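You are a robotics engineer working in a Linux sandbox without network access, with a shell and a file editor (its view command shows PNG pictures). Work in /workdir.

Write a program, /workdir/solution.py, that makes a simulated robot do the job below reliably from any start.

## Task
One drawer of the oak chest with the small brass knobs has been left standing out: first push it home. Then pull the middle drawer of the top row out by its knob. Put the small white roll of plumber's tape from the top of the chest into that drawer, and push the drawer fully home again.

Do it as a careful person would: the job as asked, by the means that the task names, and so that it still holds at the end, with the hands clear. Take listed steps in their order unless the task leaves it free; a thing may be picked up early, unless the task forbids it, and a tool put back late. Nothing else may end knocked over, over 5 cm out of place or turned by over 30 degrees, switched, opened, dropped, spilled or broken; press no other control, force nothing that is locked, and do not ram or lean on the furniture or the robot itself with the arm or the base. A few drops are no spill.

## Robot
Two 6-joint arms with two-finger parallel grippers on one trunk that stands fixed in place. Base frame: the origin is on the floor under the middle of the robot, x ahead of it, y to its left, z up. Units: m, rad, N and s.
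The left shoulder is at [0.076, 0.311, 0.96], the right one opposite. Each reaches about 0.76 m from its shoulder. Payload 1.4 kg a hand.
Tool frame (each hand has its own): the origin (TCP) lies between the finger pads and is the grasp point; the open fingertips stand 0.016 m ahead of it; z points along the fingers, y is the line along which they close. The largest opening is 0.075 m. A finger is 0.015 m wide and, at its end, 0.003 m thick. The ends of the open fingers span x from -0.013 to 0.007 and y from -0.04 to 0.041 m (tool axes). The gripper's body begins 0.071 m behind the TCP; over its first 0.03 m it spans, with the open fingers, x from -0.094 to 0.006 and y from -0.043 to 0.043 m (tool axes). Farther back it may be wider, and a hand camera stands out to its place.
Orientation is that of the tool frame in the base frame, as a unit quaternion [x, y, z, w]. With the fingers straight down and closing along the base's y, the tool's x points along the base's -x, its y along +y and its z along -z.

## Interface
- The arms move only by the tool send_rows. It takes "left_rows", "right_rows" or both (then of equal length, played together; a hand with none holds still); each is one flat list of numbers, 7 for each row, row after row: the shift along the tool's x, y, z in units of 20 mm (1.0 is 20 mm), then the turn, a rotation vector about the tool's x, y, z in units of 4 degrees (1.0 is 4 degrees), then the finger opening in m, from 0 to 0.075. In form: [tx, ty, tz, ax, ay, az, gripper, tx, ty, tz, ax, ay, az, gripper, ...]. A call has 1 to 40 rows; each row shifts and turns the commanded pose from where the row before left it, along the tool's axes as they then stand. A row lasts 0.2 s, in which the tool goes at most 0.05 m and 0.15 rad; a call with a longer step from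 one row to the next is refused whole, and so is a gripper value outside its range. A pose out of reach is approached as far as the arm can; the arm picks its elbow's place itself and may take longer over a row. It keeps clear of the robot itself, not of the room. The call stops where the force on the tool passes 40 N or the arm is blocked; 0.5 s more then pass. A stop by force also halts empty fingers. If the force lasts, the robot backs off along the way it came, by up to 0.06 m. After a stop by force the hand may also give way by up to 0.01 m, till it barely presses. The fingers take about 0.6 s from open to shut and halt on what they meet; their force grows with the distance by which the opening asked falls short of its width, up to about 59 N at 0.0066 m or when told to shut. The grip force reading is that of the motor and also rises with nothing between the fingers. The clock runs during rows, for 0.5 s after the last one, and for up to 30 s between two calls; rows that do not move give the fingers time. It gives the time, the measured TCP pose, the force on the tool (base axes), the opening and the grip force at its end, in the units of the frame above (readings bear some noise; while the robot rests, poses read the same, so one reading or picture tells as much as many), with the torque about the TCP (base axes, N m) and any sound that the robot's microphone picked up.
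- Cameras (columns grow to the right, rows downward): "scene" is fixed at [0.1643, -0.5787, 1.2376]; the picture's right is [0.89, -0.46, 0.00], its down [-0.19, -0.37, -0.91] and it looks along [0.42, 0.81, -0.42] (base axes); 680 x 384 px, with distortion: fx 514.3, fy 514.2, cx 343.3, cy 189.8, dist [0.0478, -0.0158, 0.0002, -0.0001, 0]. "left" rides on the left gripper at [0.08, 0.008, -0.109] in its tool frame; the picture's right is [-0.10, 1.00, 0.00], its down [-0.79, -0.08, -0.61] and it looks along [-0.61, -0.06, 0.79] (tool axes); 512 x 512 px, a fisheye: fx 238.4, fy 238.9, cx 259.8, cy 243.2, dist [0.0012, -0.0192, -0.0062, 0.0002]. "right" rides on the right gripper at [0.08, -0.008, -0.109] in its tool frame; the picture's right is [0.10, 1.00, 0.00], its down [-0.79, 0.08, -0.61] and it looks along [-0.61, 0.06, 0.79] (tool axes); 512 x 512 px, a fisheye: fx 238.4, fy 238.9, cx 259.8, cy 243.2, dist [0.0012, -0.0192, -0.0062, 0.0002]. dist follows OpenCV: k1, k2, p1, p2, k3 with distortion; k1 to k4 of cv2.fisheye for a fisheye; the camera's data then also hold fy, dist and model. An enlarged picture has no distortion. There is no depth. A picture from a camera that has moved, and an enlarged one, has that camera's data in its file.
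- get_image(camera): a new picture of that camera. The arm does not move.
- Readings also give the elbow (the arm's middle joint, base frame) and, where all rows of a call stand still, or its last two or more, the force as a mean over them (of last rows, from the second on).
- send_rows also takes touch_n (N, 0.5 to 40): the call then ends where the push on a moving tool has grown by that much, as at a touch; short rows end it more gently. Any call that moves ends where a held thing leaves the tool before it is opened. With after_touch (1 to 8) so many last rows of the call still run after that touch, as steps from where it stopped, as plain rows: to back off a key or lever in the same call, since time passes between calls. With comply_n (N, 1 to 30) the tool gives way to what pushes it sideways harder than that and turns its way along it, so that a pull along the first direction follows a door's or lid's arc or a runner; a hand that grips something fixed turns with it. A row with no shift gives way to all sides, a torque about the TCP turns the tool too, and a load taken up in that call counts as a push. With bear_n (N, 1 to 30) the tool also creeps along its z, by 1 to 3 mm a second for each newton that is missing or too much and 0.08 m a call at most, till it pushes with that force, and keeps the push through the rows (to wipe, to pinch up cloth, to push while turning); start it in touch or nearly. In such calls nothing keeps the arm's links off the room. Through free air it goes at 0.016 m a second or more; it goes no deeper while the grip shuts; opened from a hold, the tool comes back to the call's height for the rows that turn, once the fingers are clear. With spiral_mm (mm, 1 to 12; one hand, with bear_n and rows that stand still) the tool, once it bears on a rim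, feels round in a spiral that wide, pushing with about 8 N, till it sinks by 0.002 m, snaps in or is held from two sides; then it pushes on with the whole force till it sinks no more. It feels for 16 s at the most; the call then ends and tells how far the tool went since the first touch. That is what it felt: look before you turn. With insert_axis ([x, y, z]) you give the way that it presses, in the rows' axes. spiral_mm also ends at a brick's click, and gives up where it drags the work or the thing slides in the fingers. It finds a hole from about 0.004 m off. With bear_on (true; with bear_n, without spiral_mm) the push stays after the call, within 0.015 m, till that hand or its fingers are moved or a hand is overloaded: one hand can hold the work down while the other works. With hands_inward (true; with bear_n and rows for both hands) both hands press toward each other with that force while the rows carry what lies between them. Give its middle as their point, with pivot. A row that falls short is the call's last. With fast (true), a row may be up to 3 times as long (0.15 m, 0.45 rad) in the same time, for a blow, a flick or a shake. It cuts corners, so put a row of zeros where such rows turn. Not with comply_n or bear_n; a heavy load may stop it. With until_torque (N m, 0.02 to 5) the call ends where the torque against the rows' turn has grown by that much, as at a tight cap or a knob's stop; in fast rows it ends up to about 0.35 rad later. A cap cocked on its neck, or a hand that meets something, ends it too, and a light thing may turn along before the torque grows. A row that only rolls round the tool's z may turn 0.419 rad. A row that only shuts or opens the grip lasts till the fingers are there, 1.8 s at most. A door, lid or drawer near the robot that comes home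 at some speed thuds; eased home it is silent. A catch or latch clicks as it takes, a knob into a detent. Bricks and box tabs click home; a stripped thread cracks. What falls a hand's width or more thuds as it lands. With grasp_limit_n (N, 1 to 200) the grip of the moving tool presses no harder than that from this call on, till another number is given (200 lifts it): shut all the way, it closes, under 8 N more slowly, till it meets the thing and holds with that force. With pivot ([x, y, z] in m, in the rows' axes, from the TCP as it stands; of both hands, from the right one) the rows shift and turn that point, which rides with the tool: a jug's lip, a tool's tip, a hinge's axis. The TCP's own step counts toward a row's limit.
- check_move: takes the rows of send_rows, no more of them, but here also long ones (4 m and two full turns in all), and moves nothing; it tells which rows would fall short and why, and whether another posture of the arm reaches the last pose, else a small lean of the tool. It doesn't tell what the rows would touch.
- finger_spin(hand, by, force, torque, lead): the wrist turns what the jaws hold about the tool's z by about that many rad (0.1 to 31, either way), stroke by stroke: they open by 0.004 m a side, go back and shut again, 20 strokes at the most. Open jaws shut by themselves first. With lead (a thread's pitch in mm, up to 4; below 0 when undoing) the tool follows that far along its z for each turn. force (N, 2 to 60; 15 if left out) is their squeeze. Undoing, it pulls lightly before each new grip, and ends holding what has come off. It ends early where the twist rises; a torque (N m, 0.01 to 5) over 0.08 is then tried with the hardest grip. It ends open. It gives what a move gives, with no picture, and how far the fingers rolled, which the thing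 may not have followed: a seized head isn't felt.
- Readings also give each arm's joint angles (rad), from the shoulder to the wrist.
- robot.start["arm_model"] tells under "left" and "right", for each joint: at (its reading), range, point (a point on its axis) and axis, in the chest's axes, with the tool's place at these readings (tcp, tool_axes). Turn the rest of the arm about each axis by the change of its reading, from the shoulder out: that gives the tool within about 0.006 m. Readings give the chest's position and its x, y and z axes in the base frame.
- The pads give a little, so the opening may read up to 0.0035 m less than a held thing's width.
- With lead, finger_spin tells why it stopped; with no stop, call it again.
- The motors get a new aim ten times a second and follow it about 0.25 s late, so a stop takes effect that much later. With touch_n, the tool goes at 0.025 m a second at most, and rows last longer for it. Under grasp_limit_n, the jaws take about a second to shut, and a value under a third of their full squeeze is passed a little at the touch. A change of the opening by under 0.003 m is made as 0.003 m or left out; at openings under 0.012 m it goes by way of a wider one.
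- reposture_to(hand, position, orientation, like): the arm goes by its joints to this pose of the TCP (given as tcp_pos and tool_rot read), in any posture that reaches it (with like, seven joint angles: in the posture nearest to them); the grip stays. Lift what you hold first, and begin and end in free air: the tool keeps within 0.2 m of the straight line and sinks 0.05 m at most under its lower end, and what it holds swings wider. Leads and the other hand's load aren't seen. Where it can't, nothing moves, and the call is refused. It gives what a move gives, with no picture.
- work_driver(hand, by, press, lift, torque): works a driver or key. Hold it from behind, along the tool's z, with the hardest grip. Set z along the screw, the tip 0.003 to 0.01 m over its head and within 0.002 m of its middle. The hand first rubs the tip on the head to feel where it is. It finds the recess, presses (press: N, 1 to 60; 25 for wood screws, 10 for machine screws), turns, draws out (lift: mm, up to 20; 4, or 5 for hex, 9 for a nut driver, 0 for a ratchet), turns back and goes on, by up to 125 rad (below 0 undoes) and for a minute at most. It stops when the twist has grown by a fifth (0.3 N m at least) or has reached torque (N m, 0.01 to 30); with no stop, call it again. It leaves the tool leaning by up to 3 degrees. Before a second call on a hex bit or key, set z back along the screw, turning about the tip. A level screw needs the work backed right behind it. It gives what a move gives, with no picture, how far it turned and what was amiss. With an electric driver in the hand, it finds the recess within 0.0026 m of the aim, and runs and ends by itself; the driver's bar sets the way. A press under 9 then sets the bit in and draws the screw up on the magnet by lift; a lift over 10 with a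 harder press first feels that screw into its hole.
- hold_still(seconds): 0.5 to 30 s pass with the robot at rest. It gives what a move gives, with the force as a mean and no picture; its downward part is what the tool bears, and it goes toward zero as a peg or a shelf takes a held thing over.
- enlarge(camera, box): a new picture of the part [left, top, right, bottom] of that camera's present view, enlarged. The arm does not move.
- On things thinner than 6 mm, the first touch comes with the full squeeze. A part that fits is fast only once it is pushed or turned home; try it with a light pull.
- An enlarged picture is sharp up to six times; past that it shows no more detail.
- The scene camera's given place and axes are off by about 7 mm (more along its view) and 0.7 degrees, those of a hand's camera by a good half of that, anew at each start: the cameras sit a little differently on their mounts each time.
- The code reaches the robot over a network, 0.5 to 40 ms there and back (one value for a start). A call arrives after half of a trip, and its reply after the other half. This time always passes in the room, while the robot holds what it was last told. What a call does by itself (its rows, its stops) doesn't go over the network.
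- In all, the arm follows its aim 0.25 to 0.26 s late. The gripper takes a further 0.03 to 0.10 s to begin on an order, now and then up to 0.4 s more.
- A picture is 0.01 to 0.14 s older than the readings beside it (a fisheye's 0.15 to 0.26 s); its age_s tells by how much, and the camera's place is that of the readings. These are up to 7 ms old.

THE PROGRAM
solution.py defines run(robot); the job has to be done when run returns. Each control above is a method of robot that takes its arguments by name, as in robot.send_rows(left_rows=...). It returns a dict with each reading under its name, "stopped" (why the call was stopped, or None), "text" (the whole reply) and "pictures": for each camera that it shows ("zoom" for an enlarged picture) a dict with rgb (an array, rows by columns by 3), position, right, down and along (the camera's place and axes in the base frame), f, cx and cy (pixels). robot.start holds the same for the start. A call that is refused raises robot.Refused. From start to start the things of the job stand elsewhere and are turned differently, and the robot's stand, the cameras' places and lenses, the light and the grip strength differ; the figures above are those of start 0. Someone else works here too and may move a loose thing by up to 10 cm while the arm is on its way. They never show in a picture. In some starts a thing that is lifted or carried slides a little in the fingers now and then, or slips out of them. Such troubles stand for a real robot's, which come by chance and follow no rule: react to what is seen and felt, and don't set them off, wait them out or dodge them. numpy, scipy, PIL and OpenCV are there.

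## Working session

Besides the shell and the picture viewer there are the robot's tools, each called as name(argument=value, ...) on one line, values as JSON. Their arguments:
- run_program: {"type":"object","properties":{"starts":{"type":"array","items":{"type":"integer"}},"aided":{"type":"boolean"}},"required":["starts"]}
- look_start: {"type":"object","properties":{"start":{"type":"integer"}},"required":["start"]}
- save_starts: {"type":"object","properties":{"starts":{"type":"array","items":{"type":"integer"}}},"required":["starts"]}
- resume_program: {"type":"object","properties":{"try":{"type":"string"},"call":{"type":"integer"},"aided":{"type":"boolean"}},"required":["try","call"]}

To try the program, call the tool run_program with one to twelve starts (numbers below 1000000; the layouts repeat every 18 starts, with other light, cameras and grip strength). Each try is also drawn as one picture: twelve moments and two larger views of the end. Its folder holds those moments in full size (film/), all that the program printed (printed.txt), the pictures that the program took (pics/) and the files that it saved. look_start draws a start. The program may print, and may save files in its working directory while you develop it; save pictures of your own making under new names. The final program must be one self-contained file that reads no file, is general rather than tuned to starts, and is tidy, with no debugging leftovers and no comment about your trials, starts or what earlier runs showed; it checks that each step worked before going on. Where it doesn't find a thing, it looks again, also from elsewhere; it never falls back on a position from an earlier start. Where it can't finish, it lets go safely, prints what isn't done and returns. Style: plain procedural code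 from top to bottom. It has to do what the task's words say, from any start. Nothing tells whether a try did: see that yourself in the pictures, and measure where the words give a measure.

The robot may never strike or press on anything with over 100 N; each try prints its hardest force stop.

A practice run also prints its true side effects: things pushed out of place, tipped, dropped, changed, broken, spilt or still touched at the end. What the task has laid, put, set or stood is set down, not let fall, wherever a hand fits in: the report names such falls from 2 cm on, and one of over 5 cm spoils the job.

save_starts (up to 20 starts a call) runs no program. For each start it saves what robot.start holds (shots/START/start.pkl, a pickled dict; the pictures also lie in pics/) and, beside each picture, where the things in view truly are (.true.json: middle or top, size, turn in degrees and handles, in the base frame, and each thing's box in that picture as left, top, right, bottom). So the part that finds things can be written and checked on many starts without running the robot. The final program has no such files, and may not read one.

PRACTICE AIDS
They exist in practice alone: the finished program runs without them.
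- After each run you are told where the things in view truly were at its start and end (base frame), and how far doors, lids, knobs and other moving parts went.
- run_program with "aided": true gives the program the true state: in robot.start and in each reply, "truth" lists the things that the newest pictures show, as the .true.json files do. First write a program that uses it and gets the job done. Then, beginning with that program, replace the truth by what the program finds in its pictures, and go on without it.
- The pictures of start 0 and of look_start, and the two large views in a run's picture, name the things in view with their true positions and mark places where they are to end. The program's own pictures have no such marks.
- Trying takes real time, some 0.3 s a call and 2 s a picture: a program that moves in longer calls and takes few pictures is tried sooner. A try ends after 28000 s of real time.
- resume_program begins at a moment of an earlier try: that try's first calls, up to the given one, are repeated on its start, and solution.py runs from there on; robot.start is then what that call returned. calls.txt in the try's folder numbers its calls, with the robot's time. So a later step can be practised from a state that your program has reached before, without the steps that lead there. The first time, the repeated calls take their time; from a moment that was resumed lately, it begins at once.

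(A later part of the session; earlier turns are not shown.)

run_program(starts=[1800,1801,1802,1803,1804,1805,1812,1813,1814,1815,1816,1817], aided=false)

```text
start 1800: the program ran to its end; ended at 239 s after 146 calls; force stops 0; side effects: none; picture: runs/041_start1800/film.png
truly, at the start (base frame, m): elbows drawer middle [0.639, 0.167, 0.765], slid to 0.12 (shut 0.0, open 0.2); couplings drawer middle [0.759, -0.05, 0.765], slid to 0.0 (shut 0.0, open 0.2); thread tape middle [0.692, -0.04, 0.866], turned -38.0 degrees
truly, at the end (base frame, m): elbows drawer middle [0.759, 0.167, 0.765], slid to -0.0 (shut 0.0, open 0.2); couplings drawer middle [0.759, -0.05, 0.765], slid to -0.0 (shut 0.0, open 0.2); thread tape middle [0.786, -0.07, 0.742], turned 25.0 degrees
truly, parts that move: elbows drawer slides from 0 (shut) to 200 (open) mm: 120 at the start, -0 to 120 on the way, -0 at the end; couplings drawer slides from 0 (shut) to 200 (open) mm: 0 at the start, 0 to 190.2 on the way, -0 at the end; pipe caps drawer slides from 0 (shut) to 200 (open) mm: 0 at the start, 0 to 0 on the way, 0 at the end; knobs drawer slides from 0 (shut) to 200 (open) mm: 0 at the start, 0 to 0 on the way, 0 at the end; hinges drawer slides from 0 (shut) to 200 (open) mm: 0 at the start, 0 to 0 on the way, 0 at the end; bobbers drawer slides from 0 (shut) to 200 (open) mm: 0 at the start, 0 to 0 on the way, 0 at the end; sinkers drawer slides from 0 (shut) to 200 (open) mm: 0 at the start, 0 to 0 on the way, 0 at the end; corks drawer slides from 0 (shut) to 200 (open) mm: 0 at the start, 0 to 0 on the way, 0 at the end

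start 1801: the program ran to its end; ended at 222 s after 139 calls; force stops 0; side effects: none; picture: runs/041_start1801/film.png
truly, at the start (base frame, m): elbows drawer middle [0.439, 0.117, 0.765], slid to 0.12 (shut 0.0, open 0.2); couplings drawer middle [0.559, -0.1, 0.765], slid to 0.0 (shut 0.0, open 0.2); thread tape middle [0.558, 0.065, 0.866], turned 154.0 degrees; copper elbow middle [0.393, 0.072, 0.744], turned -84.0 degrees; copper elbow middle [0.395, 0.125, 0.744], turned -98.0 degrees; copper elbow middle [0.388, 0.181, 0.744], turned -83.0 degrees; copper elbow middle [0.467, 0.122, 0.744], turned -95.0 degrees; copper elbow middle [0.467, 0.181, 0.744], turned -105.0 degrees
truly, at the end (base frame, m): elbows drawer middle [0.559, 0.117, 0.765], slid to -0.0 (shut 0.0, open 0.2); couplings drawer middle [0.559, -0.1, 0.765], slid to -0.0 (shut 0.0, open 0.2); thread tape middle [0.551, -0.121, 0.742], turned 172.0 degrees; pipe caps drawer middle [0.559, -0.317, 0.765], slid to 0.0 (shut 0.0, open 0.2)
truly, parts that move: elbows drawer slides from 0 (shut) to 200 (open) mm: 120 at the start, -0 to 120 on the way, -0 at the end; couplings drawer slides from 0 (shut) to 200 (open) mm: 0 at the start, 0 to 149.8 on the way, -0 at the end; pipe caps drawer slides from 0 (shut) to 200 (open) mm: 0 at the start, 0 to 0 on the way, 0 at the end; knobs drawer slides from 0 (shut) to 200 (open) mm: 0 at the start, 0 to 0 on the way, 0 at the end; hinges drawer slides from 0 (shut) to 200 (open) mm: 0 at the start, 0 to 0 on the way, 0 at the end; bobbers drawer slides from 0 (shut) to 200 (open) mm: 0 at the start, 0 to 0 on the way, 0 at the end; sinkers drawer slides from 0 (shut) to 200 (open) mm: 0 at the start, 0 to 0 on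 the way, 0 at the end; corks drawer slides from 0 (shut) to 200 (open) mm: 0 at the start, 0 to 0 on the way, 0 at the end

start 1802: the program ran to its end; ended at 213 s after 136 calls; force stops 0; side effects: none; picture: runs/041_start1802/film.png
truly, at the start (base frame, m): elbows drawer middle [0.589, 0.167, 0.765], slid to 0.12 (shut 0.0, open 0.2); couplings drawer middle [0.709, -0.05, 0.765], slid to 0.0 (shut 0.0, open 0.2); thread tape middle [0.722, -0.031, 0.866], turned 135.0 degrees
truly, at the end (base frame, m): elbows drawer middle [0.709, 0.167, 0.765], slid to -0.0 (shut 0.0, open 0.2); couplings drawer middle [0.709, -0.05, 0.765], slid to -0.0 (shut 0.0, open 0.2); thread tape middle [0.728, -0.05, 0.742], turned -131.0 degrees
truly, parts that move: elbows drawer slides from 0 (shut) to 200 (open) mm: 120 at the start, -0 to 120 on the way, -0 at the end; couplings drawer slides from 0 (shut) to 200 (open) mm: 0 at the start, 0 to 189.6 on the way, -0 at the end; pipe caps drawer slides from 0 (shut) to 200 (open) mm: 0 at the start, 0 to 0 on the way, 0 at the end; knobs drawer slides from 0 (shut) to 200 (open) mm: 0 at the start, 0 to 0 on the way, 0 at the end; hinges drawer slides from 0 (shut) to 200 (open) mm: 0 at the start, 0 to 0 on the way, 0 at the end; bobbers drawer slides from 0 (shut) to 200 (open) mm: 0 at the start, 0 to 0 on the way, 0 at the end; sinkers drawer slides from 0 (shut) to 200 (open) mm: 0 at the start, 0 to 0 on the way, 0 at the end; corks drawer slides from 0 (shut) to 200 (open) mm: 0 at the start, 0 to 0 on the way, 0 at the end

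start 1803: the program ran to its end; ended at 213 s after 132 calls; force stops 0; side effects: none; picture: runs/041_start1803/film.png
truly, at the start (base frame, m): elbows drawer middle [0.676, 0.268, 0.765], slid to 0.12 (shut 0.0, open 0.2); couplings drawer middle [0.607, 0.029, 0.765], slid to 0.0 (shut 0.0, open 0.2); thread tape middle [0.608, -0.075, 0.866], turned 139.0 degrees; pipe caps drawer middle [0.454, -0.124, 0.765], slid to 0.0 (shut 0.0, open 0.2); brackets drawer middle [0.454, -0.124, 0.655], slid to 0.0 (shut 0.0, open 0.2); wax tin middle [0.697, -0.442, 0.915], turned 45.0 degrees; line drawer middle [0.454, -0.124, 0.545], slid to 0.0 (shut 0.0, open 0.2)
truly, at the end (base frame, m): elbows drawer middle [0.761, 0.183, 0.765], slid to -0.0 (shut 0.0, open 0.2); couplings drawer middle [0.607, 0.029, 0.765], slid to -0.0 (shut 0.0, open 0.2); thread tape middle [0.607, 0.013, 0.742], turned 169.0 degrees; pipe caps drawer middle [0.454, -0.124, 0.765], slid to 0.0 (shut 0.0, open 0.2)
truly, parts that move: elbows drawer slides from 0 (shut) to 200 (open) mm: 120 at the start, -0 to 120 on the way, -0 at the end; couplings drawer slides from 0 (shut) to 200 (open) mm: 0 at the start, 0 to 192.6 on the way, -0 at the end; pipe caps drawer slides from 0 (shut) to 200 (open) mm: 0 at the start, 0 to 0 on the way, 0 at the end; brackets drawer slides from 0 (shut) to 200 (open) mm: 0 at the start, 0 to 0 on the way, 0 at the end; line drawer slides from 0 (shut) to 200 (open) mm: 0 at the start, 0 to 0 on the way, 0 at the end; knobs drawer slides from 0 (shut) to 200 (open) mm: 0 at the start, 0 to 0 on the way, 0 at the end; hinges drawer slides from 0 (shut) to 200 (open) mm: 0 at the start, 0 to 0 on the way, 0 at the end; bobbers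 drawer slides from 0 (shut) to 200 (open) mm: 0 at the start, 0 to 0 on the way, 0 at the end

start 1804: the program ran to its end; ended at 216 s after 132 calls; force stops 0; side effects: none; picture: runs/041_start1804/film.png
truly, at the start (base frame, m): elbows drawer middle [0.589, 0.167, 0.765], slid to 0.12 (shut 0.0, open 0.2); couplings drawer middle [0.709, -0.05, 0.765], slid to 0.0 (shut 0.0, open 0.2); thread tape middle [0.721, -0.12, 0.866], turned -177.0 degrees; copper elbow middle [0.539, 0.231, 0.744], turned -83.0 degrees
truly, at the end (base frame, m): elbows drawer middle [0.709, 0.167, 0.765], slid to -0.0 (shut 0.0, open 0.2); couplings drawer middle [0.709, -0.05, 0.765], slid to -0.0 (shut 0.0, open 0.2); thread tape middle [0.742, -0.068, 0.742], turned -102.0 degrees
truly, parts that move: elbows drawer slides from 0 (shut) to 200 (open) mm: 120 at the start, -0 to 120 on the way, -0 at the end; couplings drawer slides from 0 (shut) to 200 (open) mm: 0 at the start, 0 to 191.4 on the way, -0 at the end; pipe caps drawer slides from 0 (shut) to 200 (open) mm: 0 at the start, 0 to 0 on the way, 0 at the end; knobs drawer slides from 0 (shut) to 200 (open) mm: 0 at the start, 0 to 0 on the way, 0 at the end; hinges drawer slides from 0 (shut) to 200 (open) mm: 0 at the start, 0 to 0 on the way, 0 at the end; bobbers drawer slides from 0 (shut) to 200 (open) mm: 0 at the start, 0 to 0 on the way, 0 at the end; sinkers drawer slides from 0 (shut) to 200 (open) mm: 0 at the start, 0 to 0 on the way, 0 at the end; corks drawer slides from 0 (shut) to 200 (open) mm: 0 at the start, 0 to 0 on the way, 0 at the end

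start 1805: the program ran to its end; ended at 198 s after 122 calls; force stops 0; side effects: none; picture: runs/041_start1805/film.png
truly, at the start (base frame, m): elbows drawer middle [0.539, 0.167, 0.765], slid to 0.12 (shut 0.0, open 0.2); couplings drawer middle [0.659, -0.05, 0.765], slid to 0.0 (shut 0.0, open 0.2); thread tape middle [0.621, 0.107, 0.866], turned -81.0 degrees; copper elbow middle [0.567, 0.172, 0.744], turned -95.0 degrees; copper elbow middle [0.567, 0.231, 0.744], turned -105.0 degrees
truly, at the end (base frame, m): elbows drawer middle [0.659, 0.167, 0.765], slid to -0.0 (shut 0.0, open 0.2); couplings drawer middle [0.659, -0.05, 0.765], slid to -0.0 (shut 0.0, open 0.2); thread tape middle [0.695, -0.035, 0.742], turned -151.0 degrees
truly, parts that move: elbows drawer slides from 0 (shut) to 200 (open) mm: 120 at the start, -0 to 120 on the way, -0 at the end; couplings drawer slides from 0 (shut) to 200 (open) mm: 0 at the start, 0 to 181.7 on the way, -0 at the end; pipe caps drawer slides from 0 (shut) to 200 (open) mm: 0 at the start, 0 to 0 on the way, 0 at the end; knobs drawer slides from 0 (shut) to 200 (open) mm: 0 at the start, 0 to 0 on the way, 0 at the end; hinges drawer slides from 0 (shut) to 200 (open) mm: 0 at the start, 0 to 0 on the way, 0 at the end; sinkers drawer slides from 0 (shut) to 200 (open) mm: 0 at the start, 0 to 0 on the way, 0 at the end; bobbers drawer slides from 0 (shut) to 200 (open) mm: 0 at the start, 0 to 0 on the way, 0 at the end; corks drawer slides from 0 (shut) to 200 (open) mm: 0 at the start, 0 to 0 on the way, 0 at the end

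start 1812: the program ran to its end; ended at 234 s after 139 calls; force stops 0; side effects: none; picture: runs/041_start1812/film.png
truly, at the start (base frame, m): elbows drawer middle [0.589, 0.217, 0.765], slid to 0.12 (shut 0.0, open 0.2); couplings drawer middle [0.709, 0.0, 0.765], slid to 0.0 (shut 0.0, open 0.2); thread tape middle [0.715, 0.131, 0.866], turned -45.0 degrees; pipe caps drawer middle [0.709, -0.217, 0.765], slid to 0.0 (shut 0.0, open 0.2); copper elbow middle [0.539, 0.281, 0.744], turned -83.0 degrees; copper elbow middle [0.545, 0.224, 0.744], turned -98.0 degrees; copper elbow middle [0.543, 0.172, 0.744], turned -84.0 degrees; brackets drawer middle [0.709, -0.217, 0.655], slid to 0.0 (shut 0.0, open 0.2); copper elbow middle [0.617, 0.222, 0.744], turned -95.0 degrees; copper elbow middle [0.617, 0.281, 0.744], turned -105.0 degrees
truly, at the end (base frame, m): elbows drawer middle [0.709, 0.217, 0.765], slid to -0.0 (shut 0.0, open 0.2); couplings drawer middle [0.709, 0.0, 0.765], slid to -0.0 (shut 0.0, open 0.2); thread tape middle [0.74, 0.016, 0.742], turned -100.0 degrees
truly, parts that move: elbows drawer slides from 0 (shut) to 200 (open) mm: 120 at the start, -0 to 120 on the way, -0 at the end; couplings drawer slides from 0 (shut) to 200 (open) mm: 0 at the start, 0 to 189.6 on the way, -0 at the end; pipe caps drawer slides from 0 (shut) to 200 (open) mm: 0 at the start, 0 to 0 on the way, 0 at the end; brackets drawer slides from 0 (shut) to 200 (open) mm: 0 at the start, 0 to 0 on the way, 0 at the end; knobs drawer slides from 0 (shut) to 200 (open) mm: 0 at the start, 0 to 0 on the way, 0 at the end; hinges drawer slides from 0 (shut) to 200 (open) mm: 0 at the start, 0 to 0 on the way, 0 at the end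; bobbers drawer slides from 0 (shut) to 200 (open) mm: 0 at the start, 0 to 0 on the way, 0 at the end; sinkers drawer slides from 0 (shut) to 200 (open) mm: 0 at the start, 0 to 0 on the way, 0 at the end

start 1813: the program ran to its end; ended at 204 s after 126 calls; force stops 0; side effects: none; picture: runs/041_start1813/film.png
truly, at the start (base frame, m): elbows drawer middle [0.589, 0.167, 0.765], slid to 0.12 (shut 0.0, open 0.2); couplings drawer middle [0.709, -0.05, 0.765], slid to 0.0 (shut 0.0, open 0.2); thread tape middle [0.753, -0.128, 0.866], turned -7.0 degrees
truly, at the end (base frame, m): elbows drawer middle [0.709, 0.167, 0.765], slid to -0.0 (shut 0.0, open 0.2); couplings drawer middle [0.709, -0.05, 0.765], slid to -0.0 (shut 0.0, open 0.2); thread tape middle [0.725, -0.069, 0.742], turned 74.0 degrees
truly, parts that move: elbows drawer slides from 0 (shut) to 200 (open) mm: 120 at the start, -0 to 120 on the way, -0 at the end; couplings drawer slides from 0 (shut) to 200 (open) mm: 0 at the start, 0 to 192.5 on the way, -0 at the end; pipe caps drawer slides from 0 (shut) to 200 (open) mm: 0 at the start, 0 to 0 on the way, 0 at the end; knobs drawer slides from 0 (shut) to 200 (open) mm: 0 at the start, 0 to 0 on the way, 0 at the end; hinges drawer slides from 0 (shut) to 200 (open) mm: 0 at the start, 0 to 0 on the way, 0 at the end; bobbers drawer slides from 0 (shut) to 200 (open) mm: 0 at the start, 0 to 0 on the way, 0 at the end; sinkers drawer slides from 0 (shut) to 200 (open) mm: 0 at the start, 0 to 0 on the way, 0 at the end; corks drawer slides from 0 (shut) to 200 (open) mm: 0 at the start, 0 to 0 on the way, 0 at the end

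start 1814: the program ran to its end; ended at 211 s after 128 calls; force stops 0; side effects: none; picture: runs/041_start1814/film.png
truly, at the start (base frame, m): elbows drawer middle [0.589, 0.167, 0.765], slid to 0.12 (shut 0.0, open 0.2); couplings drawer middle [0.709, -0.05, 0.765], slid to 0.0 (shut 0.0, open 0.2); thread tape middle [0.656, 0.073, 0.866], turned 30.0 degrees
truly, at the end (base frame, m): elbows drawer middle [0.709, 0.167, 0.765], slid to -0.0 (shut 0.0, open 0.2); couplings drawer middle [0.709, -0.05, 0.765], slid to -0.0 (shut 0.0, open 0.2); thread tape middle [0.739, -0.033, 0.742], turned -44.0 degrees
truly, parts that move: elbows drawer slides from 0 (shut) to 200 (open) mm: 120 at the start, -0 to 120 on the way, -0 at the end; couplings drawer slides from 0 (shut) to 200 (open) mm: 0 at the start, 0 to 191.8 on the way, -0 at the end; pipe caps drawer slides from 0 (shut) to 200 (open) mm: 0 at the start, 0 to 0 on the way, 0 at the end; knobs drawer slides from 0 (shut) to 200 (open) mm: 0 at the start, 0 to 0 on the way, 0 at the end; hinges drawer slides from 0 (shut) to 200 (open) mm: 0 at the start, 0 to 0 on the way, 0 at the end; bobbers drawer slides from 0 (shut) to 200 (open) mm: 0 at the start, 0 to 0 on the way, 0 at the end; sinkers drawer slides from 0 (shut) to 200 (open) mm: 0 at the start, 0 to 0 on the way, 0 at the end; corks drawer slides from 0 (shut) to 200 (open) mm: 0 at the start, 0 to 0 on the way, 0 at the end

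start 1815: the program ran to its end; ended at 202 s after 123 calls; force stops 0; side effects: none; picture: runs/041_start1815/film.png
truly, at the start (base frame, m): elbows drawer middle [0.589, 0.217, 0.765], slid to 0.12 (shut 0.0, open 0.2); couplings drawer middle [0.709, 0.0, 0.765], slid to 0.0 (shut 0.0, open 0.2); thread tape middle [0.64, 0.1, 0.866], turned -83.0 degrees; pipe caps drawer middle [0.709, -0.217, 0.765], slid to 0.0 (shut 0.0, open 0.2); brackets drawer middle [0.709, -0.217, 0.655], slid to 0.0 (shut 0.0, open 0.2); copper elbow middle [0.617, 0.222, 0.744], turned -95.0 degrees; copper elbow middle [0.617, 0.281, 0.744], turned -105.0 degrees
truly, at the end (base frame, m): elbows drawer middle [0.709, 0.217, 0.765], slid to -0.0 (shut 0.0, open 0.2); couplings drawer middle [0.709, 0.0, 0.765], slid to -0.0 (shut 0.0, open 0.2); thread tape middle [0.724, 0.02, 0.742], turned -133.0 degrees
truly, parts that move: elbows drawer slides from 0 (shut) to 200 (open) mm: 120 at the start, -0 to 120 on the way, -0 at the end; couplings drawer slides from 0 (shut) to 200 (open) mm: 0 at the start, 0 to 192 on the way, -0 at the end; pipe caps drawer slides from 0 (shut) to 200 (open) mm: 0 at the start, 0 to 0 on the way, 0 at the end; brackets drawer slides from 0 (shut) to 200 (open) mm: 0 at the start, 0 to 0 on the way, 0 at the end; knobs drawer slides from 0 (shut) to 200 (open) mm: 0 at the start, 0 to 0 on the way, 0 at the end; hinges drawer slides from 0 (shut) to 200 (open) mm: 0 at the start, 0 to 0 on the way, 0 at the end; bobbers drawer slides from 0 (shut) to 200 (open) mm: 0 at the start, 0 to 0 on the way, 0 at the end; sinkers drawer slides from 0 (shut) to 200 (open) mm: 0 at the start, 0 to 0 on the way, 0 at the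 end

start 1816: the program ran to its end; ended at 190 s after 112 calls; force stops 0; side effects: none; picture: runs/041_start1816/film.png
truly, at the start (base frame, m): elbows drawer middle [0.589, 0.217, 0.765], slid to 0.12 (shut 0.0, open 0.2); couplings drawer middle [0.709, 0.0, 0.765], slid to 0.0 (shut 0.0, open 0.2); thread tape middle [0.707, 0.132, 0.866], turned -68.0 degrees; pipe caps drawer middle [0.709, -0.217, 0.765], slid to 0.0 (shut 0.0, open 0.2); brackets drawer middle [0.709, -0.217, 0.655], slid to 0.0 (shut 0.0, open 0.2)
truly, at the end (base frame, m): elbows drawer middle [0.709, 0.217, 0.765], slid to -0.0 (shut 0.0, open 0.2); couplings drawer middle [0.709, 0.0, 0.765], slid to -0.0 (shut 0.0, open 0.2); thread tape middle [0.73, -0.001, 0.742], turned -145.0 degrees
truly, parts that move: elbows drawer slides from 0 (shut) to 200 (open) mm: 120 at the start, -0 to 120 on the way, -0 at the end; couplings drawer slides from 0 (shut) to 200 (open) mm: 0 at the start, 0 to 190.1 on the way, -0 at the end; pipe caps drawer slides from 0 (shut) to 200 (open) mm: 0 at the start, 0 to 0 on the way, 0 at the end; brackets drawer slides from 0 (shut) to 200 (open) mm: 0 at the start, 0 to 0 on the way, 0 at the end; knobs drawer slides from 0 (shut) to 200 (open) mm: 0 at the start, 0 to 0 on the way, 0 at the end; hinges drawer slides from 0 (shut) to 200 (open) mm: 0 at the start, 0 to 0 on the way, 0 at the end; bobbers drawer slides from 0 (shut) to 200 (open) mm: 0 at the start, 0 to 0 on the way, 0 at the end; sinkers drawer slides from 0 (shut) to 200 (open) mm: 0 at the start, 0 to 0 on the way, 0 at the end

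start 1817: the program ran to its end; ended at 204 s after 125 calls; force stops 0; side effects: none; picture: runs/041_start1817/film.png
truly, at the start (base frame, m): elbows drawer middle [0.539, 0.167, 0.765], slid to 0.12 (shut 0.0, open 0.2); couplings drawer middle [0.659, -0.05, 0.765], slid to 0.0 (shut 0.0, open 0.2); thread tape middle [0.611, 0.104, 0.866], turned 52.0 degrees; copper elbow middle [0.493, 0.122, 0.744], turned -84.0 degrees; copper elbow middle [0.489, 0.231, 0.744], turned -83.0 degrees
truly, at the end (base frame, m): elbows drawer middle [0.659, 0.167, 0.765], slid to -0.0 (shut 0.0, open 0.2); couplings drawer middle [0.659, -0.05, 0.765], slid to -0.0 (shut 0.0, open 0.2); thread tape middle [0.69, -0.032, 0.742], turned 2.0 degrees
truly, parts that move: elbows drawer slides from 0 (shut) to 200 (open) mm: 120 at the start, -0 to 120 on the way, -0 at the end; couplings drawer slides from 0 (shut) to 200 (open) mm: 0 at the start, 0 to 182.6 on the way, -0 at the end; pipe caps drawer slides from 0 (shut) to 200 (open) mm: 0 at the start, 0 to 0 on the way, 0 at the end; knobs drawer slides from 0 (shut) to 200 (open) mm: 0 at the start, 0 to 0 on the way, 0 at the end; hinges drawer slides from 0 (shut) to 200 (open) mm: 0 at the start, 0 to 0 on the way, 0 at the end; sinkers drawer slides from 0 (shut) to 200 (open) mm: 0 at the start, 0 to 0 on the way, 0 at the end; bobbers drawer slides from 0 (shut) to 200 (open) mm: 0 at the start, 0 to 0 on the way, 0 at the end; corks drawer slides from 0 (shut) to 200 (open) mm: 0 at the start, 0 to 0 on the way, 0 at the end
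```

```bash
cd /workdir && cmp dev/sol.py solution.py && echo same && wc -l solution.py && ls runs | tail -15 && for d in runs/041_*; do echo "$d: $(wc -c < $d/printed.txt)"; done
```

```text
same
1301 solution.py
040_start163
040_start172
040_start181
041_start1800
041_start1801
041_start1802
041_start1803
041_start1804
041_start1805
041_start1812
041_start1813
041_start1814
041_start1815
041_start1816
041_start1817
runs/041_start1800: 0
runs/041_start1801: 0
runs/041_start1802: 0
runs/041_start1803: 0
runs/041_start1804: 0
runs/041_start1805: 0
runs/041_start1812: 0
runs/041_start1813: 0
runs/041_start1814: 0
runs/041_start1815: 0
runs/041_start1816: 0
runs/041_start1817: 0
```

run_program(starts=[1806,1807,1808,1809,1810,1811,1819,1837,1828,1824,1825,1847])

```text
start 1806: the program ran to its end; ended at 203 s after 126 calls; force stops 0; side effects: none; picture: runs/042_start1806/film.png
truly, at the start (base frame, m): elbows drawer middle [0.539, 0.167, 0.765], slid to 0.12 (shut 0.0, open 0.2); couplings drawer middle [0.659, -0.05, 0.765], slid to 0.0 (shut 0.0, open 0.2); thread tape middle [0.766, -0.087, 0.866], turned -177.0 degrees
truly, at the end (base frame, m): elbows drawer middle [0.659, 0.167, 0.765], slid to -0.0 (shut 0.0, open 0.2); couplings drawer middle [0.659, -0.05, 0.765], slid to -0.0 (shut 0.0, open 0.2); thread tape middle [0.674, -0.07, 0.742], turned -82.0 degrees
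truly, parts that move: elbows drawer slides from 0 (shut) to 200 (open) mm: 120 at the start, -0 to 120 on the way, -0 at the end; couplings drawer slides from 0 (shut) to 200 (open) mm: 0 at the start, 0 to 182.7 on the way, -0 at the end; pipe caps drawer slides from 0 (shut) to 200 (open) mm: 0 at the start, 0 to 0 on the way, 0 at the end; knobs drawer slides from 0 (shut) to 200 (open) mm: 0 at the start, 0 to 0 on the way, 0 at the end; hinges drawer slides from 0 (shut) to 200 (open) mm: 0 at the start, 0 to 0 on the way, 0 at the end; bobbers drawer slides from 0 (shut) to 200 (open) mm: 0 at the start, 0 to 0 on the way, 0 at the end; sinkers drawer slides from 0 (shut) to 200 (open) mm: 0 at the start, 0 to 0 on the way, 0 at the end; corks drawer slides from 0 (shut) to 200 (open) mm: 0 at the start, 0 to 0 on the way, 0 at the end

start 1807: the program ran to its end; ended at 187 s after 114 calls; force stops 0; side effects: none; picture: runs/042_start1807/film.png
truly, at the start (base frame, m): elbows drawer middle [0.334, 0.57, 0.765], slid to 0.12 (shut 0.0, open 0.2); couplings drawer middle [0.572, 0.501, 0.765], slid to 0.0 (shut 0.0, open 0.2); thread tape middle [0.68, 0.504, 0.866], turned -163.0 degrees; copper elbow middle [0.253, 0.579, 0.744], turned -38.0 degrees; copper elbow middle [0.297, 0.544, 0.744], turned -53.0 degrees; copper elbow middle [0.308, 0.635, 0.744], turned -60.0 degrees; copper elbow middle [0.333, 0.506, 0.744], turned -39.0 degrees; copper elbow middle [0.35, 0.593, 0.744], turned -50.0 degrees
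truly, at the end (base frame, m): elbows drawer middle [0.418, 0.655, 0.765], slid to -0.0 (shut 0.0, open 0.2); couplings drawer middle [0.572, 0.501, 0.765], slid to -0.0 (shut 0.0, open 0.2); thread tape middle [0.586, 0.512, 0.742], turned 137.0 degrees; copper coupling middle [0.474, 0.515, 0.751], turned -57.0 degrees; copper coupling middle [0.493, 0.493, 0.751], turned -42.0 degrees; copper coupling middle [0.515, 0.468, 0.751], turned -53.0 degrees; copper coupling middle [0.541, 0.449, 0.751], turned -38.0 degrees; copper coupling middle [0.567, 0.43, 0.751], turned -50.0 degrees
truly, parts that move: elbows drawer slides from 0 (shut) to 200 (open) mm: 120 at the start, -0 to 120 on the way, -0 at the end; couplings drawer slides from 0 (shut) to 200 (open) mm: 0 at the start, 0 to 192.2 on the way, -0 at the end; hinges drawer slides from 0 (shut) to 200 (open) mm: 0 at the start, 0 to 0 on the way, 0 at the end; bobbers drawer slides from 0 (shut) to 200 (open) mm: 0 at the start, 0 to 0 on the way, 0 at the end; knobs drawer slides from 0 (shut) to 200 (open) mm: 0 at the start, 0 to 0 on the way, 0 at the end; corks drawer slides from 0 (shut) to 200 (open) mm: 0 at the start, 0 to 0 on the way, 0 at the end; sinkers drawer slides from 0 (shut) to 200 (open) mm: 0 at the start, 0 to 0 on the way, 0 at the end; pipe caps drawer slides from 0 (shut) to 200 (open) mm: 0 at the start, 0 to 0 on the way, 0 at the end

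start 1808: the program ran to its end; ended at 234 s after 144 calls; force stops 0; side effects: none; picture: runs/042_start1808/film.png
truly, at the start (base frame, m): elbows drawer middle [0.589, 0.167, 0.765], slid to 0.12 (shut 0.0, open 0.2); couplings drawer middle [0.709, -0.05, 0.765], slid to 0.0 (shut 0.0, open 0.2); thread tape middle [0.708, -0.08, 0.866], turned -34.0 degrees; pipe caps drawer middle [0.709, -0.267, 0.765], slid to 0.0 (shut 0.0, open 0.2); brackets drawer middle [0.709, -0.267, 0.655], slid to 0.0 (shut 0.0, open 0.2)
truly, at the end (base frame, m): elbows drawer middle [0.709, 0.167, 0.765], slid to -0.0 (shut 0.0, open 0.2); couplings drawer middle [0.709, -0.05, 0.765], slid to -0.0 (shut 0.0, open 0.2); thread tape middle [0.741, -0.069, 0.742], turned 41.0 degrees
truly, parts that move: elbows drawer slides from 0 (shut) to 200 (open) mm: 120 at the start, -0 to 120 on the way, -0 at the end; couplings drawer slides from 0 (shut) to 200 (open) mm: 0 at the start, 0 to 190.6 on the way, -0 at the end; pipe caps drawer slides from 0 (shut) to 200 (open) mm: 0 at the start, 0 to 0 on the way, 0 at the end; brackets drawer slides from 0 (shut) to 200 (open) mm: 0 at the start, 0 to 0 on the way, 0 at the end; knobs drawer slides from 0 (shut) to 200 (open) mm: 0 at the start, 0 to 0 on the way, 0 at the end; hinges drawer slides from 0 (shut) to 200 (open) mm: 0 at the start, 0 to 0 on the way, 0 at the end; bobbers drawer slides from 0 (shut) to 200 (open) mm: 0 at the start, 0 to 0 on the way, 0 at the end; sinkers drawer slides from 0 (shut) to 200 (open) mm: 0 at the start, 0 to 0 on the way, 0 at the end

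start 1809: the program ran to its end; ended at 194 s after 120 calls; force stops 0; side effects: none; picture: runs/042_start1809/film.png
truly, at the start (base frame, m): elbows drawer middle [0.539, 0.167, 0.765], slid to 0.12 (shut 0.0, open 0.2); couplings drawer middle [0.659, -0.05, 0.765], slid to 0.0 (shut 0.0, open 0.2); thread tape middle [0.594, 0.101, 0.866], turned 33.0 degrees; pipe caps drawer middle [0.659, -0.267, 0.765], slid to 0.0 (shut 0.0, open 0.2); brackets drawer middle [0.659, -0.267, 0.655], slid to 0.0 (shut 0.0, open 0.2); line drawer middle [0.659, -0.267, 0.545], slid to 0.0 (shut 0.0, open 0.2); knobs drawer middle [0.659, -0.05, 0.655], slid to 0.0 (shut 0.0, open 0.2)
truly, at the end (base frame, m): elbows drawer middle [0.659, 0.167, 0.765], slid to -0.0 (shut 0.0, open 0.2); couplings drawer middle [0.659, -0.05, 0.765], slid to -0.0 (shut 0.0, open 0.2); thread tape middle [0.692, -0.033, 0.742], turned -37.0 degrees
truly, parts that move: elbows drawer slides from 0 (shut) to 200 (open) mm: 120 at the start, -0 to 120 on the way, -0 at the end; couplings drawer slides from 0 (shut) to 200 (open) mm: 0 at the start, 0 to 182.1 on the way, -0 at the end; pipe caps drawer slides from 0 (shut) to 200 (open) mm: 0 at the start, 0 to 0 on the way, 0 at the end; brackets drawer slides from 0 (shut) to 200 (open) mm: 0 at the start, 0 to 0 on the way, 0 at the end; line drawer slides from 0 (shut) to 200 (open) mm: 0 at the start, 0 to 0 on the way, 0 at the end; knobs drawer slides from 0 (shut) to 200 (open) mm: 0 at the start, 0 to 0 on the way, 0 at the end; hinges drawer slides from 0 (shut) to 200 (open) mm: 0 at the start, 0 to 0 on the way, 0 at the end; sinkers drawer slides from 0 (shut) to 200 (open) mm: 0 at the start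, 0 to 0 on the way, 0 at the end

start 1810: the program ran to its end; ended at 216 s after 129 calls; force stops 0; side effects: none; picture: runs/042_start1810/film.png
truly, at the start (base frame, m): elbows drawer middle [0.489, 0.167, 0.765], slid to 0.12 (shut 0.0, open 0.2); couplings drawer middle [0.609, -0.05, 0.765], slid to 0.0 (shut 0.0, open 0.2); thread tape middle [0.671, -0.128, 0.866], turned -174.0 degrees; copper elbow middle [0.439, 0.231, 0.744], turned -83.0 degrees; copper elbow middle [0.517, 0.231, 0.744], turned -105.0 degrees
truly, at the end (base frame, m): elbows drawer middle [0.609, 0.167, 0.765], slid to -0.0 (shut 0.0, open 0.2); couplings drawer middle [0.609, -0.05, 0.765], slid to -0.0 (shut 0.0, open 0.2); thread tape middle [0.632, -0.048, 0.742], turned -79.0 degrees
truly, parts that move: elbows drawer slides from 0 (shut) to 200 (open) mm: 120 at the start, -0 to 120 on the way, -0 at the end; couplings drawer slides from 0 (shut) to 200 (open) mm: 0 at the start, 0 to 189.8 on the way, -0 at the end; pipe caps drawer slides from 0 (shut) to 200 (open) mm: 0 at the start, 0 to 0 on the way, 0 at the end; knobs drawer slides from 0 (shut) to 200 (open) mm: 0 at the start, 0 to 0 on the way, 0 at the end; hinges drawer slides from 0 (shut) to 200 (open) mm: 0 at the start, 0 to 0 on the way, 0 at the end; bobbers drawer slides from 0 (shut) to 200 (open) mm: 0 at the start, 0 to 0 on the way, 0 at the end; sinkers drawer slides from 0 (shut) to 200 (open) mm: 0 at the start, 0 to 0 on the way, 0 at the end; corks drawer slides from 0 (shut) to 200 (open) mm: 0 at the start, 0 to 0 on the way, 0 at the end

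start 1811: the program ran to its end; ended at 215 s after 129 calls; force stops 0; side effects: none; picture: runs/042_start1811/film.png
truly, at the start (base frame, m): elbows drawer middle [0.639, 0.167, 0.765], slid to 0.12 (shut 0.0, open 0.2); couplings drawer middle [0.759, -0.05, 0.765], slid to 0.0 (shut 0.0, open 0.2); thread tape middle [0.745, 0.029, 0.866], turned 154.0 degrees
truly, at the end (base frame, m): elbows drawer middle [0.759, 0.167, 0.765], slid to -0.0 (shut 0.0, open 0.2); couplings drawer middle [0.759, -0.05, 0.765], slid to -0.0 (shut 0.0, open 0.2); thread tape middle [0.791, -0.051, 0.742], turned -123.0 degrees
truly, parts that move: elbows drawer slides from 0 (shut) to 200 (open) mm: 120 at the start, -0 to 120 on the way, -0 at the end; couplings drawer slides from 0 (shut) to 200 (open) mm: 0 at the start, 0 to 188.9 on the way, -0 at the end; pipe caps drawer slides from 0 (shut) to 200 (open) mm: 0 at the start, 0 to 0 on the way, 0 at the end; knobs drawer slides from 0 (shut) to 200 (open) mm: 0 at the start, 0 to 0 on the way, 0 at the end; hinges drawer slides from 0 (shut) to 200 (open) mm: 0 at the start, 0 to 0 on the way, 0 at the end; bobbers drawer slides from 0 (shut) to 200 (open) mm: 0 at the start, 0 to 0 on the way, 0 at the end; sinkers drawer slides from 0 (shut) to 200 (open) mm: 0 at the start, 0 to 0 on the way, 0 at the end; corks drawer slides from 0 (shut) to 200 (open) mm: 0 at the start, 0 to 0 on the way, 0 at the end

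start 1819: the program ran to its end; ended at 254 s after 148 calls; force stops 0; side effects: none; picture: runs/042_start1819/film.png
truly, at the start (base frame, m): elbows drawer middle [0.439, 0.117, 0.765], slid to 0.12 (shut 0.0, open 0.2); couplings drawer middle [0.559, -0.1, 0.765], slid to 0.0 (shut 0.0, open 0.2); thread tape middle [0.558, 0.065, 0.866], turned 154.0 degrees; copper elbow middle [0.389, 0.181, 0.744], turned -83.0 degrees; copper elbow middle [0.395, 0.124, 0.744], turned -98.0 degrees; copper elbow middle [0.393, 0.072, 0.744], turned -84.0 degrees; copper elbow middle [0.467, 0.122, 0.744], turned -95.0 degrees; copper elbow middle [0.467, 0.181, 0.744], turned -105.0 degrees
truly, at the end (base frame, m): elbows drawer middle [0.559, 0.117, 0.765], slid to -0.0 (shut 0.0, open 0.2); couplings drawer middle [0.559, -0.1, 0.765], slid to -0.0 (shut 0.0, open 0.2); thread tape middle [0.558, -0.121, 0.742], turned -177.0 degrees; couplings drawer compartment top [0.605, -0.1, 0.736], turned -90.0 degrees; pipe caps drawer middle [0.559, -0.317, 0.765], slid to 0.0 (shut 0.0, open 0.2)
truly, parts that move: elbows drawer slides from 0 (shut) to 200 (open) mm: 120 at the start, -0 to 120 on the way, -0 at the end; couplings drawer slides from 0 (shut) to 200 (open) mm: 0 at the start, 0 to 135.1 on the way, -0 at the end; pipe caps drawer slides from 0 (shut) to 200 (open) mm: 0 at the start, 0 to 0 on the way, 0 at the end; knobs drawer slides from 0 (shut) to 200 (open) mm: 0 at the start, 0 to 0 on the way, 0 at the end; hinges drawer slides from 0 (shut) to 200 (open) mm: 0 at the start, 0 to 0 on the way, 0 at the end; bobbers drawer slides from 0 (shut) to 200 (open) mm: 0 at the start, 0 to 0 on the way, 0 at the end;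 sinkers drawer slides from 0 (shut) to 200 (open) mm: 0 at the start, 0 to 0 on the way, 0 at the end; corks drawer slides from 0 (shut) to 200 (open) mm: 0 at the start, 0 to 0 on the way, 0 at the end

start 1837: the program ran to its end; ended at 237 s after 151 calls; force stops 0; side effects: none; picture: runs/042_start1837/film.png
truly, at the start (base frame, m): elbows drawer middle [0.439, 0.117, 0.765], slid to 0.12 (shut 0.0, open 0.2); couplings drawer middle [0.559, -0.1, 0.765], slid to 0.0 (shut 0.0, open 0.2); thread tape middle [0.558, 0.065, 0.866], turned 154.0 degrees; copper elbow middle [0.393, 0.072, 0.744], turned -84.0 degrees; copper elbow middle [0.395, 0.124, 0.744], turned -98.0 degrees; copper elbow middle [0.467, 0.122, 0.744], turned -95.0 degrees; copper elbow middle [0.467, 0.181, 0.744], turned -105.0 degrees
truly, at the end (base frame, m): elbows drawer middle [0.559, 0.117, 0.765], slid to -0.0 (shut 0.0, open 0.2); couplings drawer middle [0.559, -0.1, 0.765], slid to -0.0 (shut 0.0, open 0.2); thread tape middle [0.556, -0.121, 0.742], turned -178.0 degrees; pipe caps drawer middle [0.559, -0.317, 0.765], slid to 0.0 (shut 0.0, open 0.2)
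truly, parts that move: elbows drawer slides from 0 (shut) to 200 (open) mm: 120 at the start, -0 to 120 on the way, -0 at the end; couplings drawer slides from 0 (shut) to 200 (open) mm: 0 at the start, 0 to 147.5 on the way, -0 at the end; pipe caps drawer slides from 0 (shut) to 200 (open) mm: 0 at the start, 0 to 0 on the way, 0 at the end; knobs drawer slides from 0 (shut) to 200 (open) mm: 0 at the start, 0 to 0 on the way, 0 at the end; hinges drawer slides from 0 (shut) to 200 (open) mm: 0 at the start, 0 to 0 on the way, 0 at the end; bobbers drawer slides from 0 (shut) to 200 (open) mm: 0 at the start, 0 to 0 on the way, 0 at the end; sinkers drawer slides from 0 (shut) to 200 (open) mm: 0 at the start, 0 to 0 on the way, 0 at the end; corks drawer slides from 0 (shut) to 200 (open) mm: 0 at the start, 0 to 0 on the way, 0 at the end

start 1828: the program ran to its end; ended at 197 s after 122 calls; force stops 0; side effects: none; picture: runs/042_start1828/film.png
truly, at the start (base frame, m): elbows drawer middle [0.489, 0.167, 0.765], slid to 0.12 (shut 0.0, open 0.2); couplings drawer middle [0.609, -0.05, 0.765], slid to 0.0 (shut 0.0, open 0.2); thread tape middle [0.671, -0.128, 0.866], turned -174.0 degrees; copper elbow middle [0.443, 0.122, 0.744], turned -84.0 degrees; pipe caps drawer middle [0.609, -0.267, 0.765], slid to 0.0 (shut 0.0, open 0.2); copper elbow middle [0.445, 0.174, 0.744], turned -98.0 degrees; copper elbow middle [0.517, 0.231, 0.744], turned -105.0 degrees
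truly, at the end (base frame, m): elbows drawer middle [0.609, 0.167, 0.765], slid to -0.0 (shut 0.0, open 0.2); couplings drawer middle [0.609, -0.05, 0.765], slid to -0.0 (shut 0.0, open 0.2); thread tape middle [0.627, -0.068, 0.742], turned -82.0 degrees
truly, parts that move: elbows drawer slides from 0 (shut) to 200 (open) mm: 120 at the start, 0 to 120 on the way, -0 at the end; couplings drawer slides from 0 (shut) to 200 (open) mm: 0 at the start, 0 to 190 on the way, -0 at the end; pipe caps drawer slides from 0 (shut) to 200 (open) mm: 0 at the start, 0 to 0 on the way, 0 at the end; knobs drawer slides from 0 (shut) to 200 (open) mm: 0 at the start, 0 to 0 on the way, 0 at the end; hinges drawer slides from 0 (shut) to 200 (open) mm: 0 at the start, 0 to 0 on the way, 0 at the end; bobbers drawer slides from 0 (shut) to 200 (open) mm: 0 at the start, 0 to 0 on the way, 0 at the end; sinkers drawer slides from 0 (shut) to 200 (open) mm: 0 at the start, 0 to 0 on the way, 0 at the end; corks drawer slides from 0 (shut) to 200 (open) mm: 0 at the start, 0 to 0 on the way, 0 at the end

start 1824: the program ran to its end; ended at 222 s after 138 calls; force stops 0; side effects: none; picture: runs/042_start1824/film.png
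truly, at the start (base frame, m): elbows drawer middle [0.539, 0.167, 0.765], slid to 0.12 (shut 0.0, open 0.2); couplings drawer middle [0.659, -0.05, 0.765], slid to 0.0 (shut 0.0, open 0.2); thread tape middle [0.766, -0.087, 0.866], turned -177.0 degrees; copper elbow middle [0.567, 0.172, 0.744], turned -95.0 degrees; copper elbow middle [0.567, 0.231, 0.744], turned -105.0 degrees
truly, at the end (base frame, m): elbows drawer middle [0.659, 0.167, 0.765], slid to -0.0 (shut 0.0, open 0.2); couplings drawer middle [0.659, -0.05, 0.765], slid to -0.0 (shut 0.0, open 0.2); thread tape middle [0.677, -0.047, 0.742], turned -97.0 degrees
truly, parts that move: elbows drawer slides from 0 (shut) to 200 (open) mm: 120 at the start, -0 to 120 on the way, -0 at the end; couplings drawer slides from 0 (shut) to 200 (open) mm: 0 at the start, 0 to 191 on the way, -0 at the end; pipe caps drawer slides from 0 (shut) to 200 (open) mm: 0 at the start, 0 to 0 on the way, 0 at the end; knobs drawer slides from 0 (shut) to 200 (open) mm: 0 at the start, 0 to 0 on the way, 0 at the end; hinges drawer slides from 0 (shut) to 200 (open) mm: 0 at the start, 0 to 0 on the way, 0 at the end; sinkers drawer slides from 0 (shut) to 200 (open) mm: 0 at the start, 0 to 0 on the way, 0 at the end; bobbers drawer slides from 0 (shut) to 200 (open) mm: 0 at the start, 0 to 0 on the way, 0 at the end; corks drawer slides from 0 (shut) to 200 (open) mm: 0 at the start, 0 to 0 on the way, 0 at the end

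start 1825: the program ran to its end; ended at 172 s after 106 calls; force stops 0; side effects: none; picture: runs/042_start1825/film.png
truly, at the start (base frame, m): elbows drawer middle [0.334, 0.57, 0.765], slid to 0.12 (shut 0.0, open 0.2); couplings drawer middle [0.572, 0.501, 0.765], slid to 0.0 (shut 0.0, open 0.2); thread tape middle [0.68, 0.504, 0.866], turned -163.0 degrees; copper elbow middle [0.333, 0.506, 0.744], turned -39.0 degrees; copper elbow middle [0.297, 0.544, 0.744], turned -53.0 degrees; copper elbow middle [0.253, 0.579, 0.744], turned -38.0 degrees; copper elbow middle [0.35, 0.593, 0.744], turned -50.0 degrees; copper elbow middle [0.308, 0.635, 0.744], turned -60.0 degrees; hinges drawer middle [0.418, 0.655, 0.655], slid to 0.0 (shut 0.0, open 0.2)
truly, at the end (base frame, m): elbows drawer middle [0.418, 0.655, 0.765], slid to -0.0 (shut 0.0, open 0.2); couplings drawer middle [0.572, 0.501, 0.765], slid to -0.0 (shut 0.0, open 0.2); thread tape middle [0.582, 0.512, 0.742], turned 136.0 degrees; copper coupling middle [0.474, 0.515, 0.751], turned -57.0 degrees; copper coupling middle [0.493, 0.493, 0.751], turned -42.0 degrees; copper coupling middle [0.515, 0.468, 0.751], turned -53.0 degrees; copper coupling middle [0.541, 0.449, 0.751], turned -38.0 degrees; copper coupling middle [0.567, 0.43, 0.751], turned -50.0 degrees
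truly, parts that move: elbows drawer slides from 0 (shut) to 200 (open) mm: 120 at the start, -0 to 120 on the way, -0 at the end; couplings drawer slides from 0 (shut) to 200 (open) mm: 0 at the start, 0 to 191.3 on the way, -0 at the end; hinges drawer slides from 0 (shut) to 200 (open) mm: 0 at the start, 0 to 0 on the way, 0 at the end; bobbers drawer slides from 0 (shut) to 200 (open) mm: 0 at the start, 0 to 0 on the way, 0 at the end; knobs drawer slides from 0 (shut) to 200 (open) mm: 0 at the start, 0 to 0 on the way, 0 at the end; corks drawer slides from 0 (shut) to 200 (open) mm: 0 at the start, 0 to 0 on the way, 0 at the end; sinkers drawer slides from 0 (shut) to 200 (open) mm: 0 at the start, 0 to 0 on the way, 0 at the end; pipe caps drawer slides from 0 (shut) to 200 (open) mm: 0 at the start, 0 to 0 on the way, 0 at the end

start 1847: the program ran to its end; ended at 228 s after 140 calls; force stops 0; side effects: none; picture: runs/042_start1847/film.png
truly, at the start (base frame, m): elbows drawer middle [0.639, 0.167, 0.765], slid to 0.12 (shut 0.0, open 0.2); couplings drawer middle [0.759, -0.05, 0.765], slid to 0.0 (shut 0.0, open 0.2); thread tape middle [0.745, 0.029, 0.866], turned 154.0 degrees
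truly, at the end (base frame, m): elbows drawer middle [0.759, 0.167, 0.765], slid to -0.0 (shut 0.0, open 0.2); couplings drawer middle [0.759, -0.05, 0.765], slid to -0.0 (shut 0.0, open 0.2); thread tape middle [0.791, -0.069, 0.742], turned -137.0 degrees
truly, parts that move: elbows drawer slides from 0 (shut) to 200 (open) mm: 120 at the start, -0 to 120 on the way, -0 at the end; couplings drawer slides from 0 (shut) to 200 (open) mm: 0 at the start, 0 to 189.6 on the way, -0 at the end; pipe caps drawer slides from 0 (shut) to 200 (open) mm: 0 at the start, 0 to 0 on the way, 0 at the end; hinges drawer slides from 0 (shut) to 200 (open) mm: 0 at the start, 0 to 0 on the way, 0 at the end; knobs drawer slides from 0 (shut) to 200 (open) mm: 0 at the start, 0 to 0 on the way, 0 at the end; bobbers drawer slides from 0 (shut) to 200 (open) mm: 0 at the start, 0 to 0 on the way, 0 at the end; sinkers drawer slides from 0 (shut) to 200 (open) mm: 0 at the start, 0 to 0 on the way, 0 at the end; corks drawer slides from 0 (shut) to 200 (open) mm: 0 at the start, 0 to 0 on the way, 0 at the end
```

```bash
cd /workdir && for d in runs/042_*; do echo "$d: $(wc -c < $d/printed.txt)"; cat $d/printed.txt; done; ls runs/042_start1819; grep -ihc thud runs/04[12]_*/calls.txt | tr '\n' ' '; echo; head -5 runs/042_start1819/calls.txt | cut -c1-300; grep -nE "open\(|truth|pickle|imwrite|\.save\(|print\(" solution.py; cmp dev/sol.py solution.py && echo same
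```

```text
runs/042_start1806: 0
runs/042_start1807: 0
runs/042_start1808: 0
runs/042_start1809: 0
runs/042_start1810: 0
runs/042_start1811: 0
runs/042_start1819: 0
runs/042_start1824: 0
runs/042_start1825: 0
runs/042_start1828: 0
runs/042_start1837: 0
runs/042_start1847: 0
calls.txt
film
film.png
pics
printed.txt
solution.py
0 0 0 0 0 0 0 0 0 0 0 0 0 0 0 0 0 0 0 0 0 0 0 0 
1 2.7 s send_rows
2 4.7 s send_rows
3 6.4 s send_rows
4 8.0 s send_rows
5 9.8 s send_rows
1256:                print("The tape slipped into the drawer before it was set down.")
1297:        print(f"Stopped, as {trouble}. Not done: {', '.join(to_do)}.")
1301:        print(f"The hand stays where it is, as {trouble}.")
same
```

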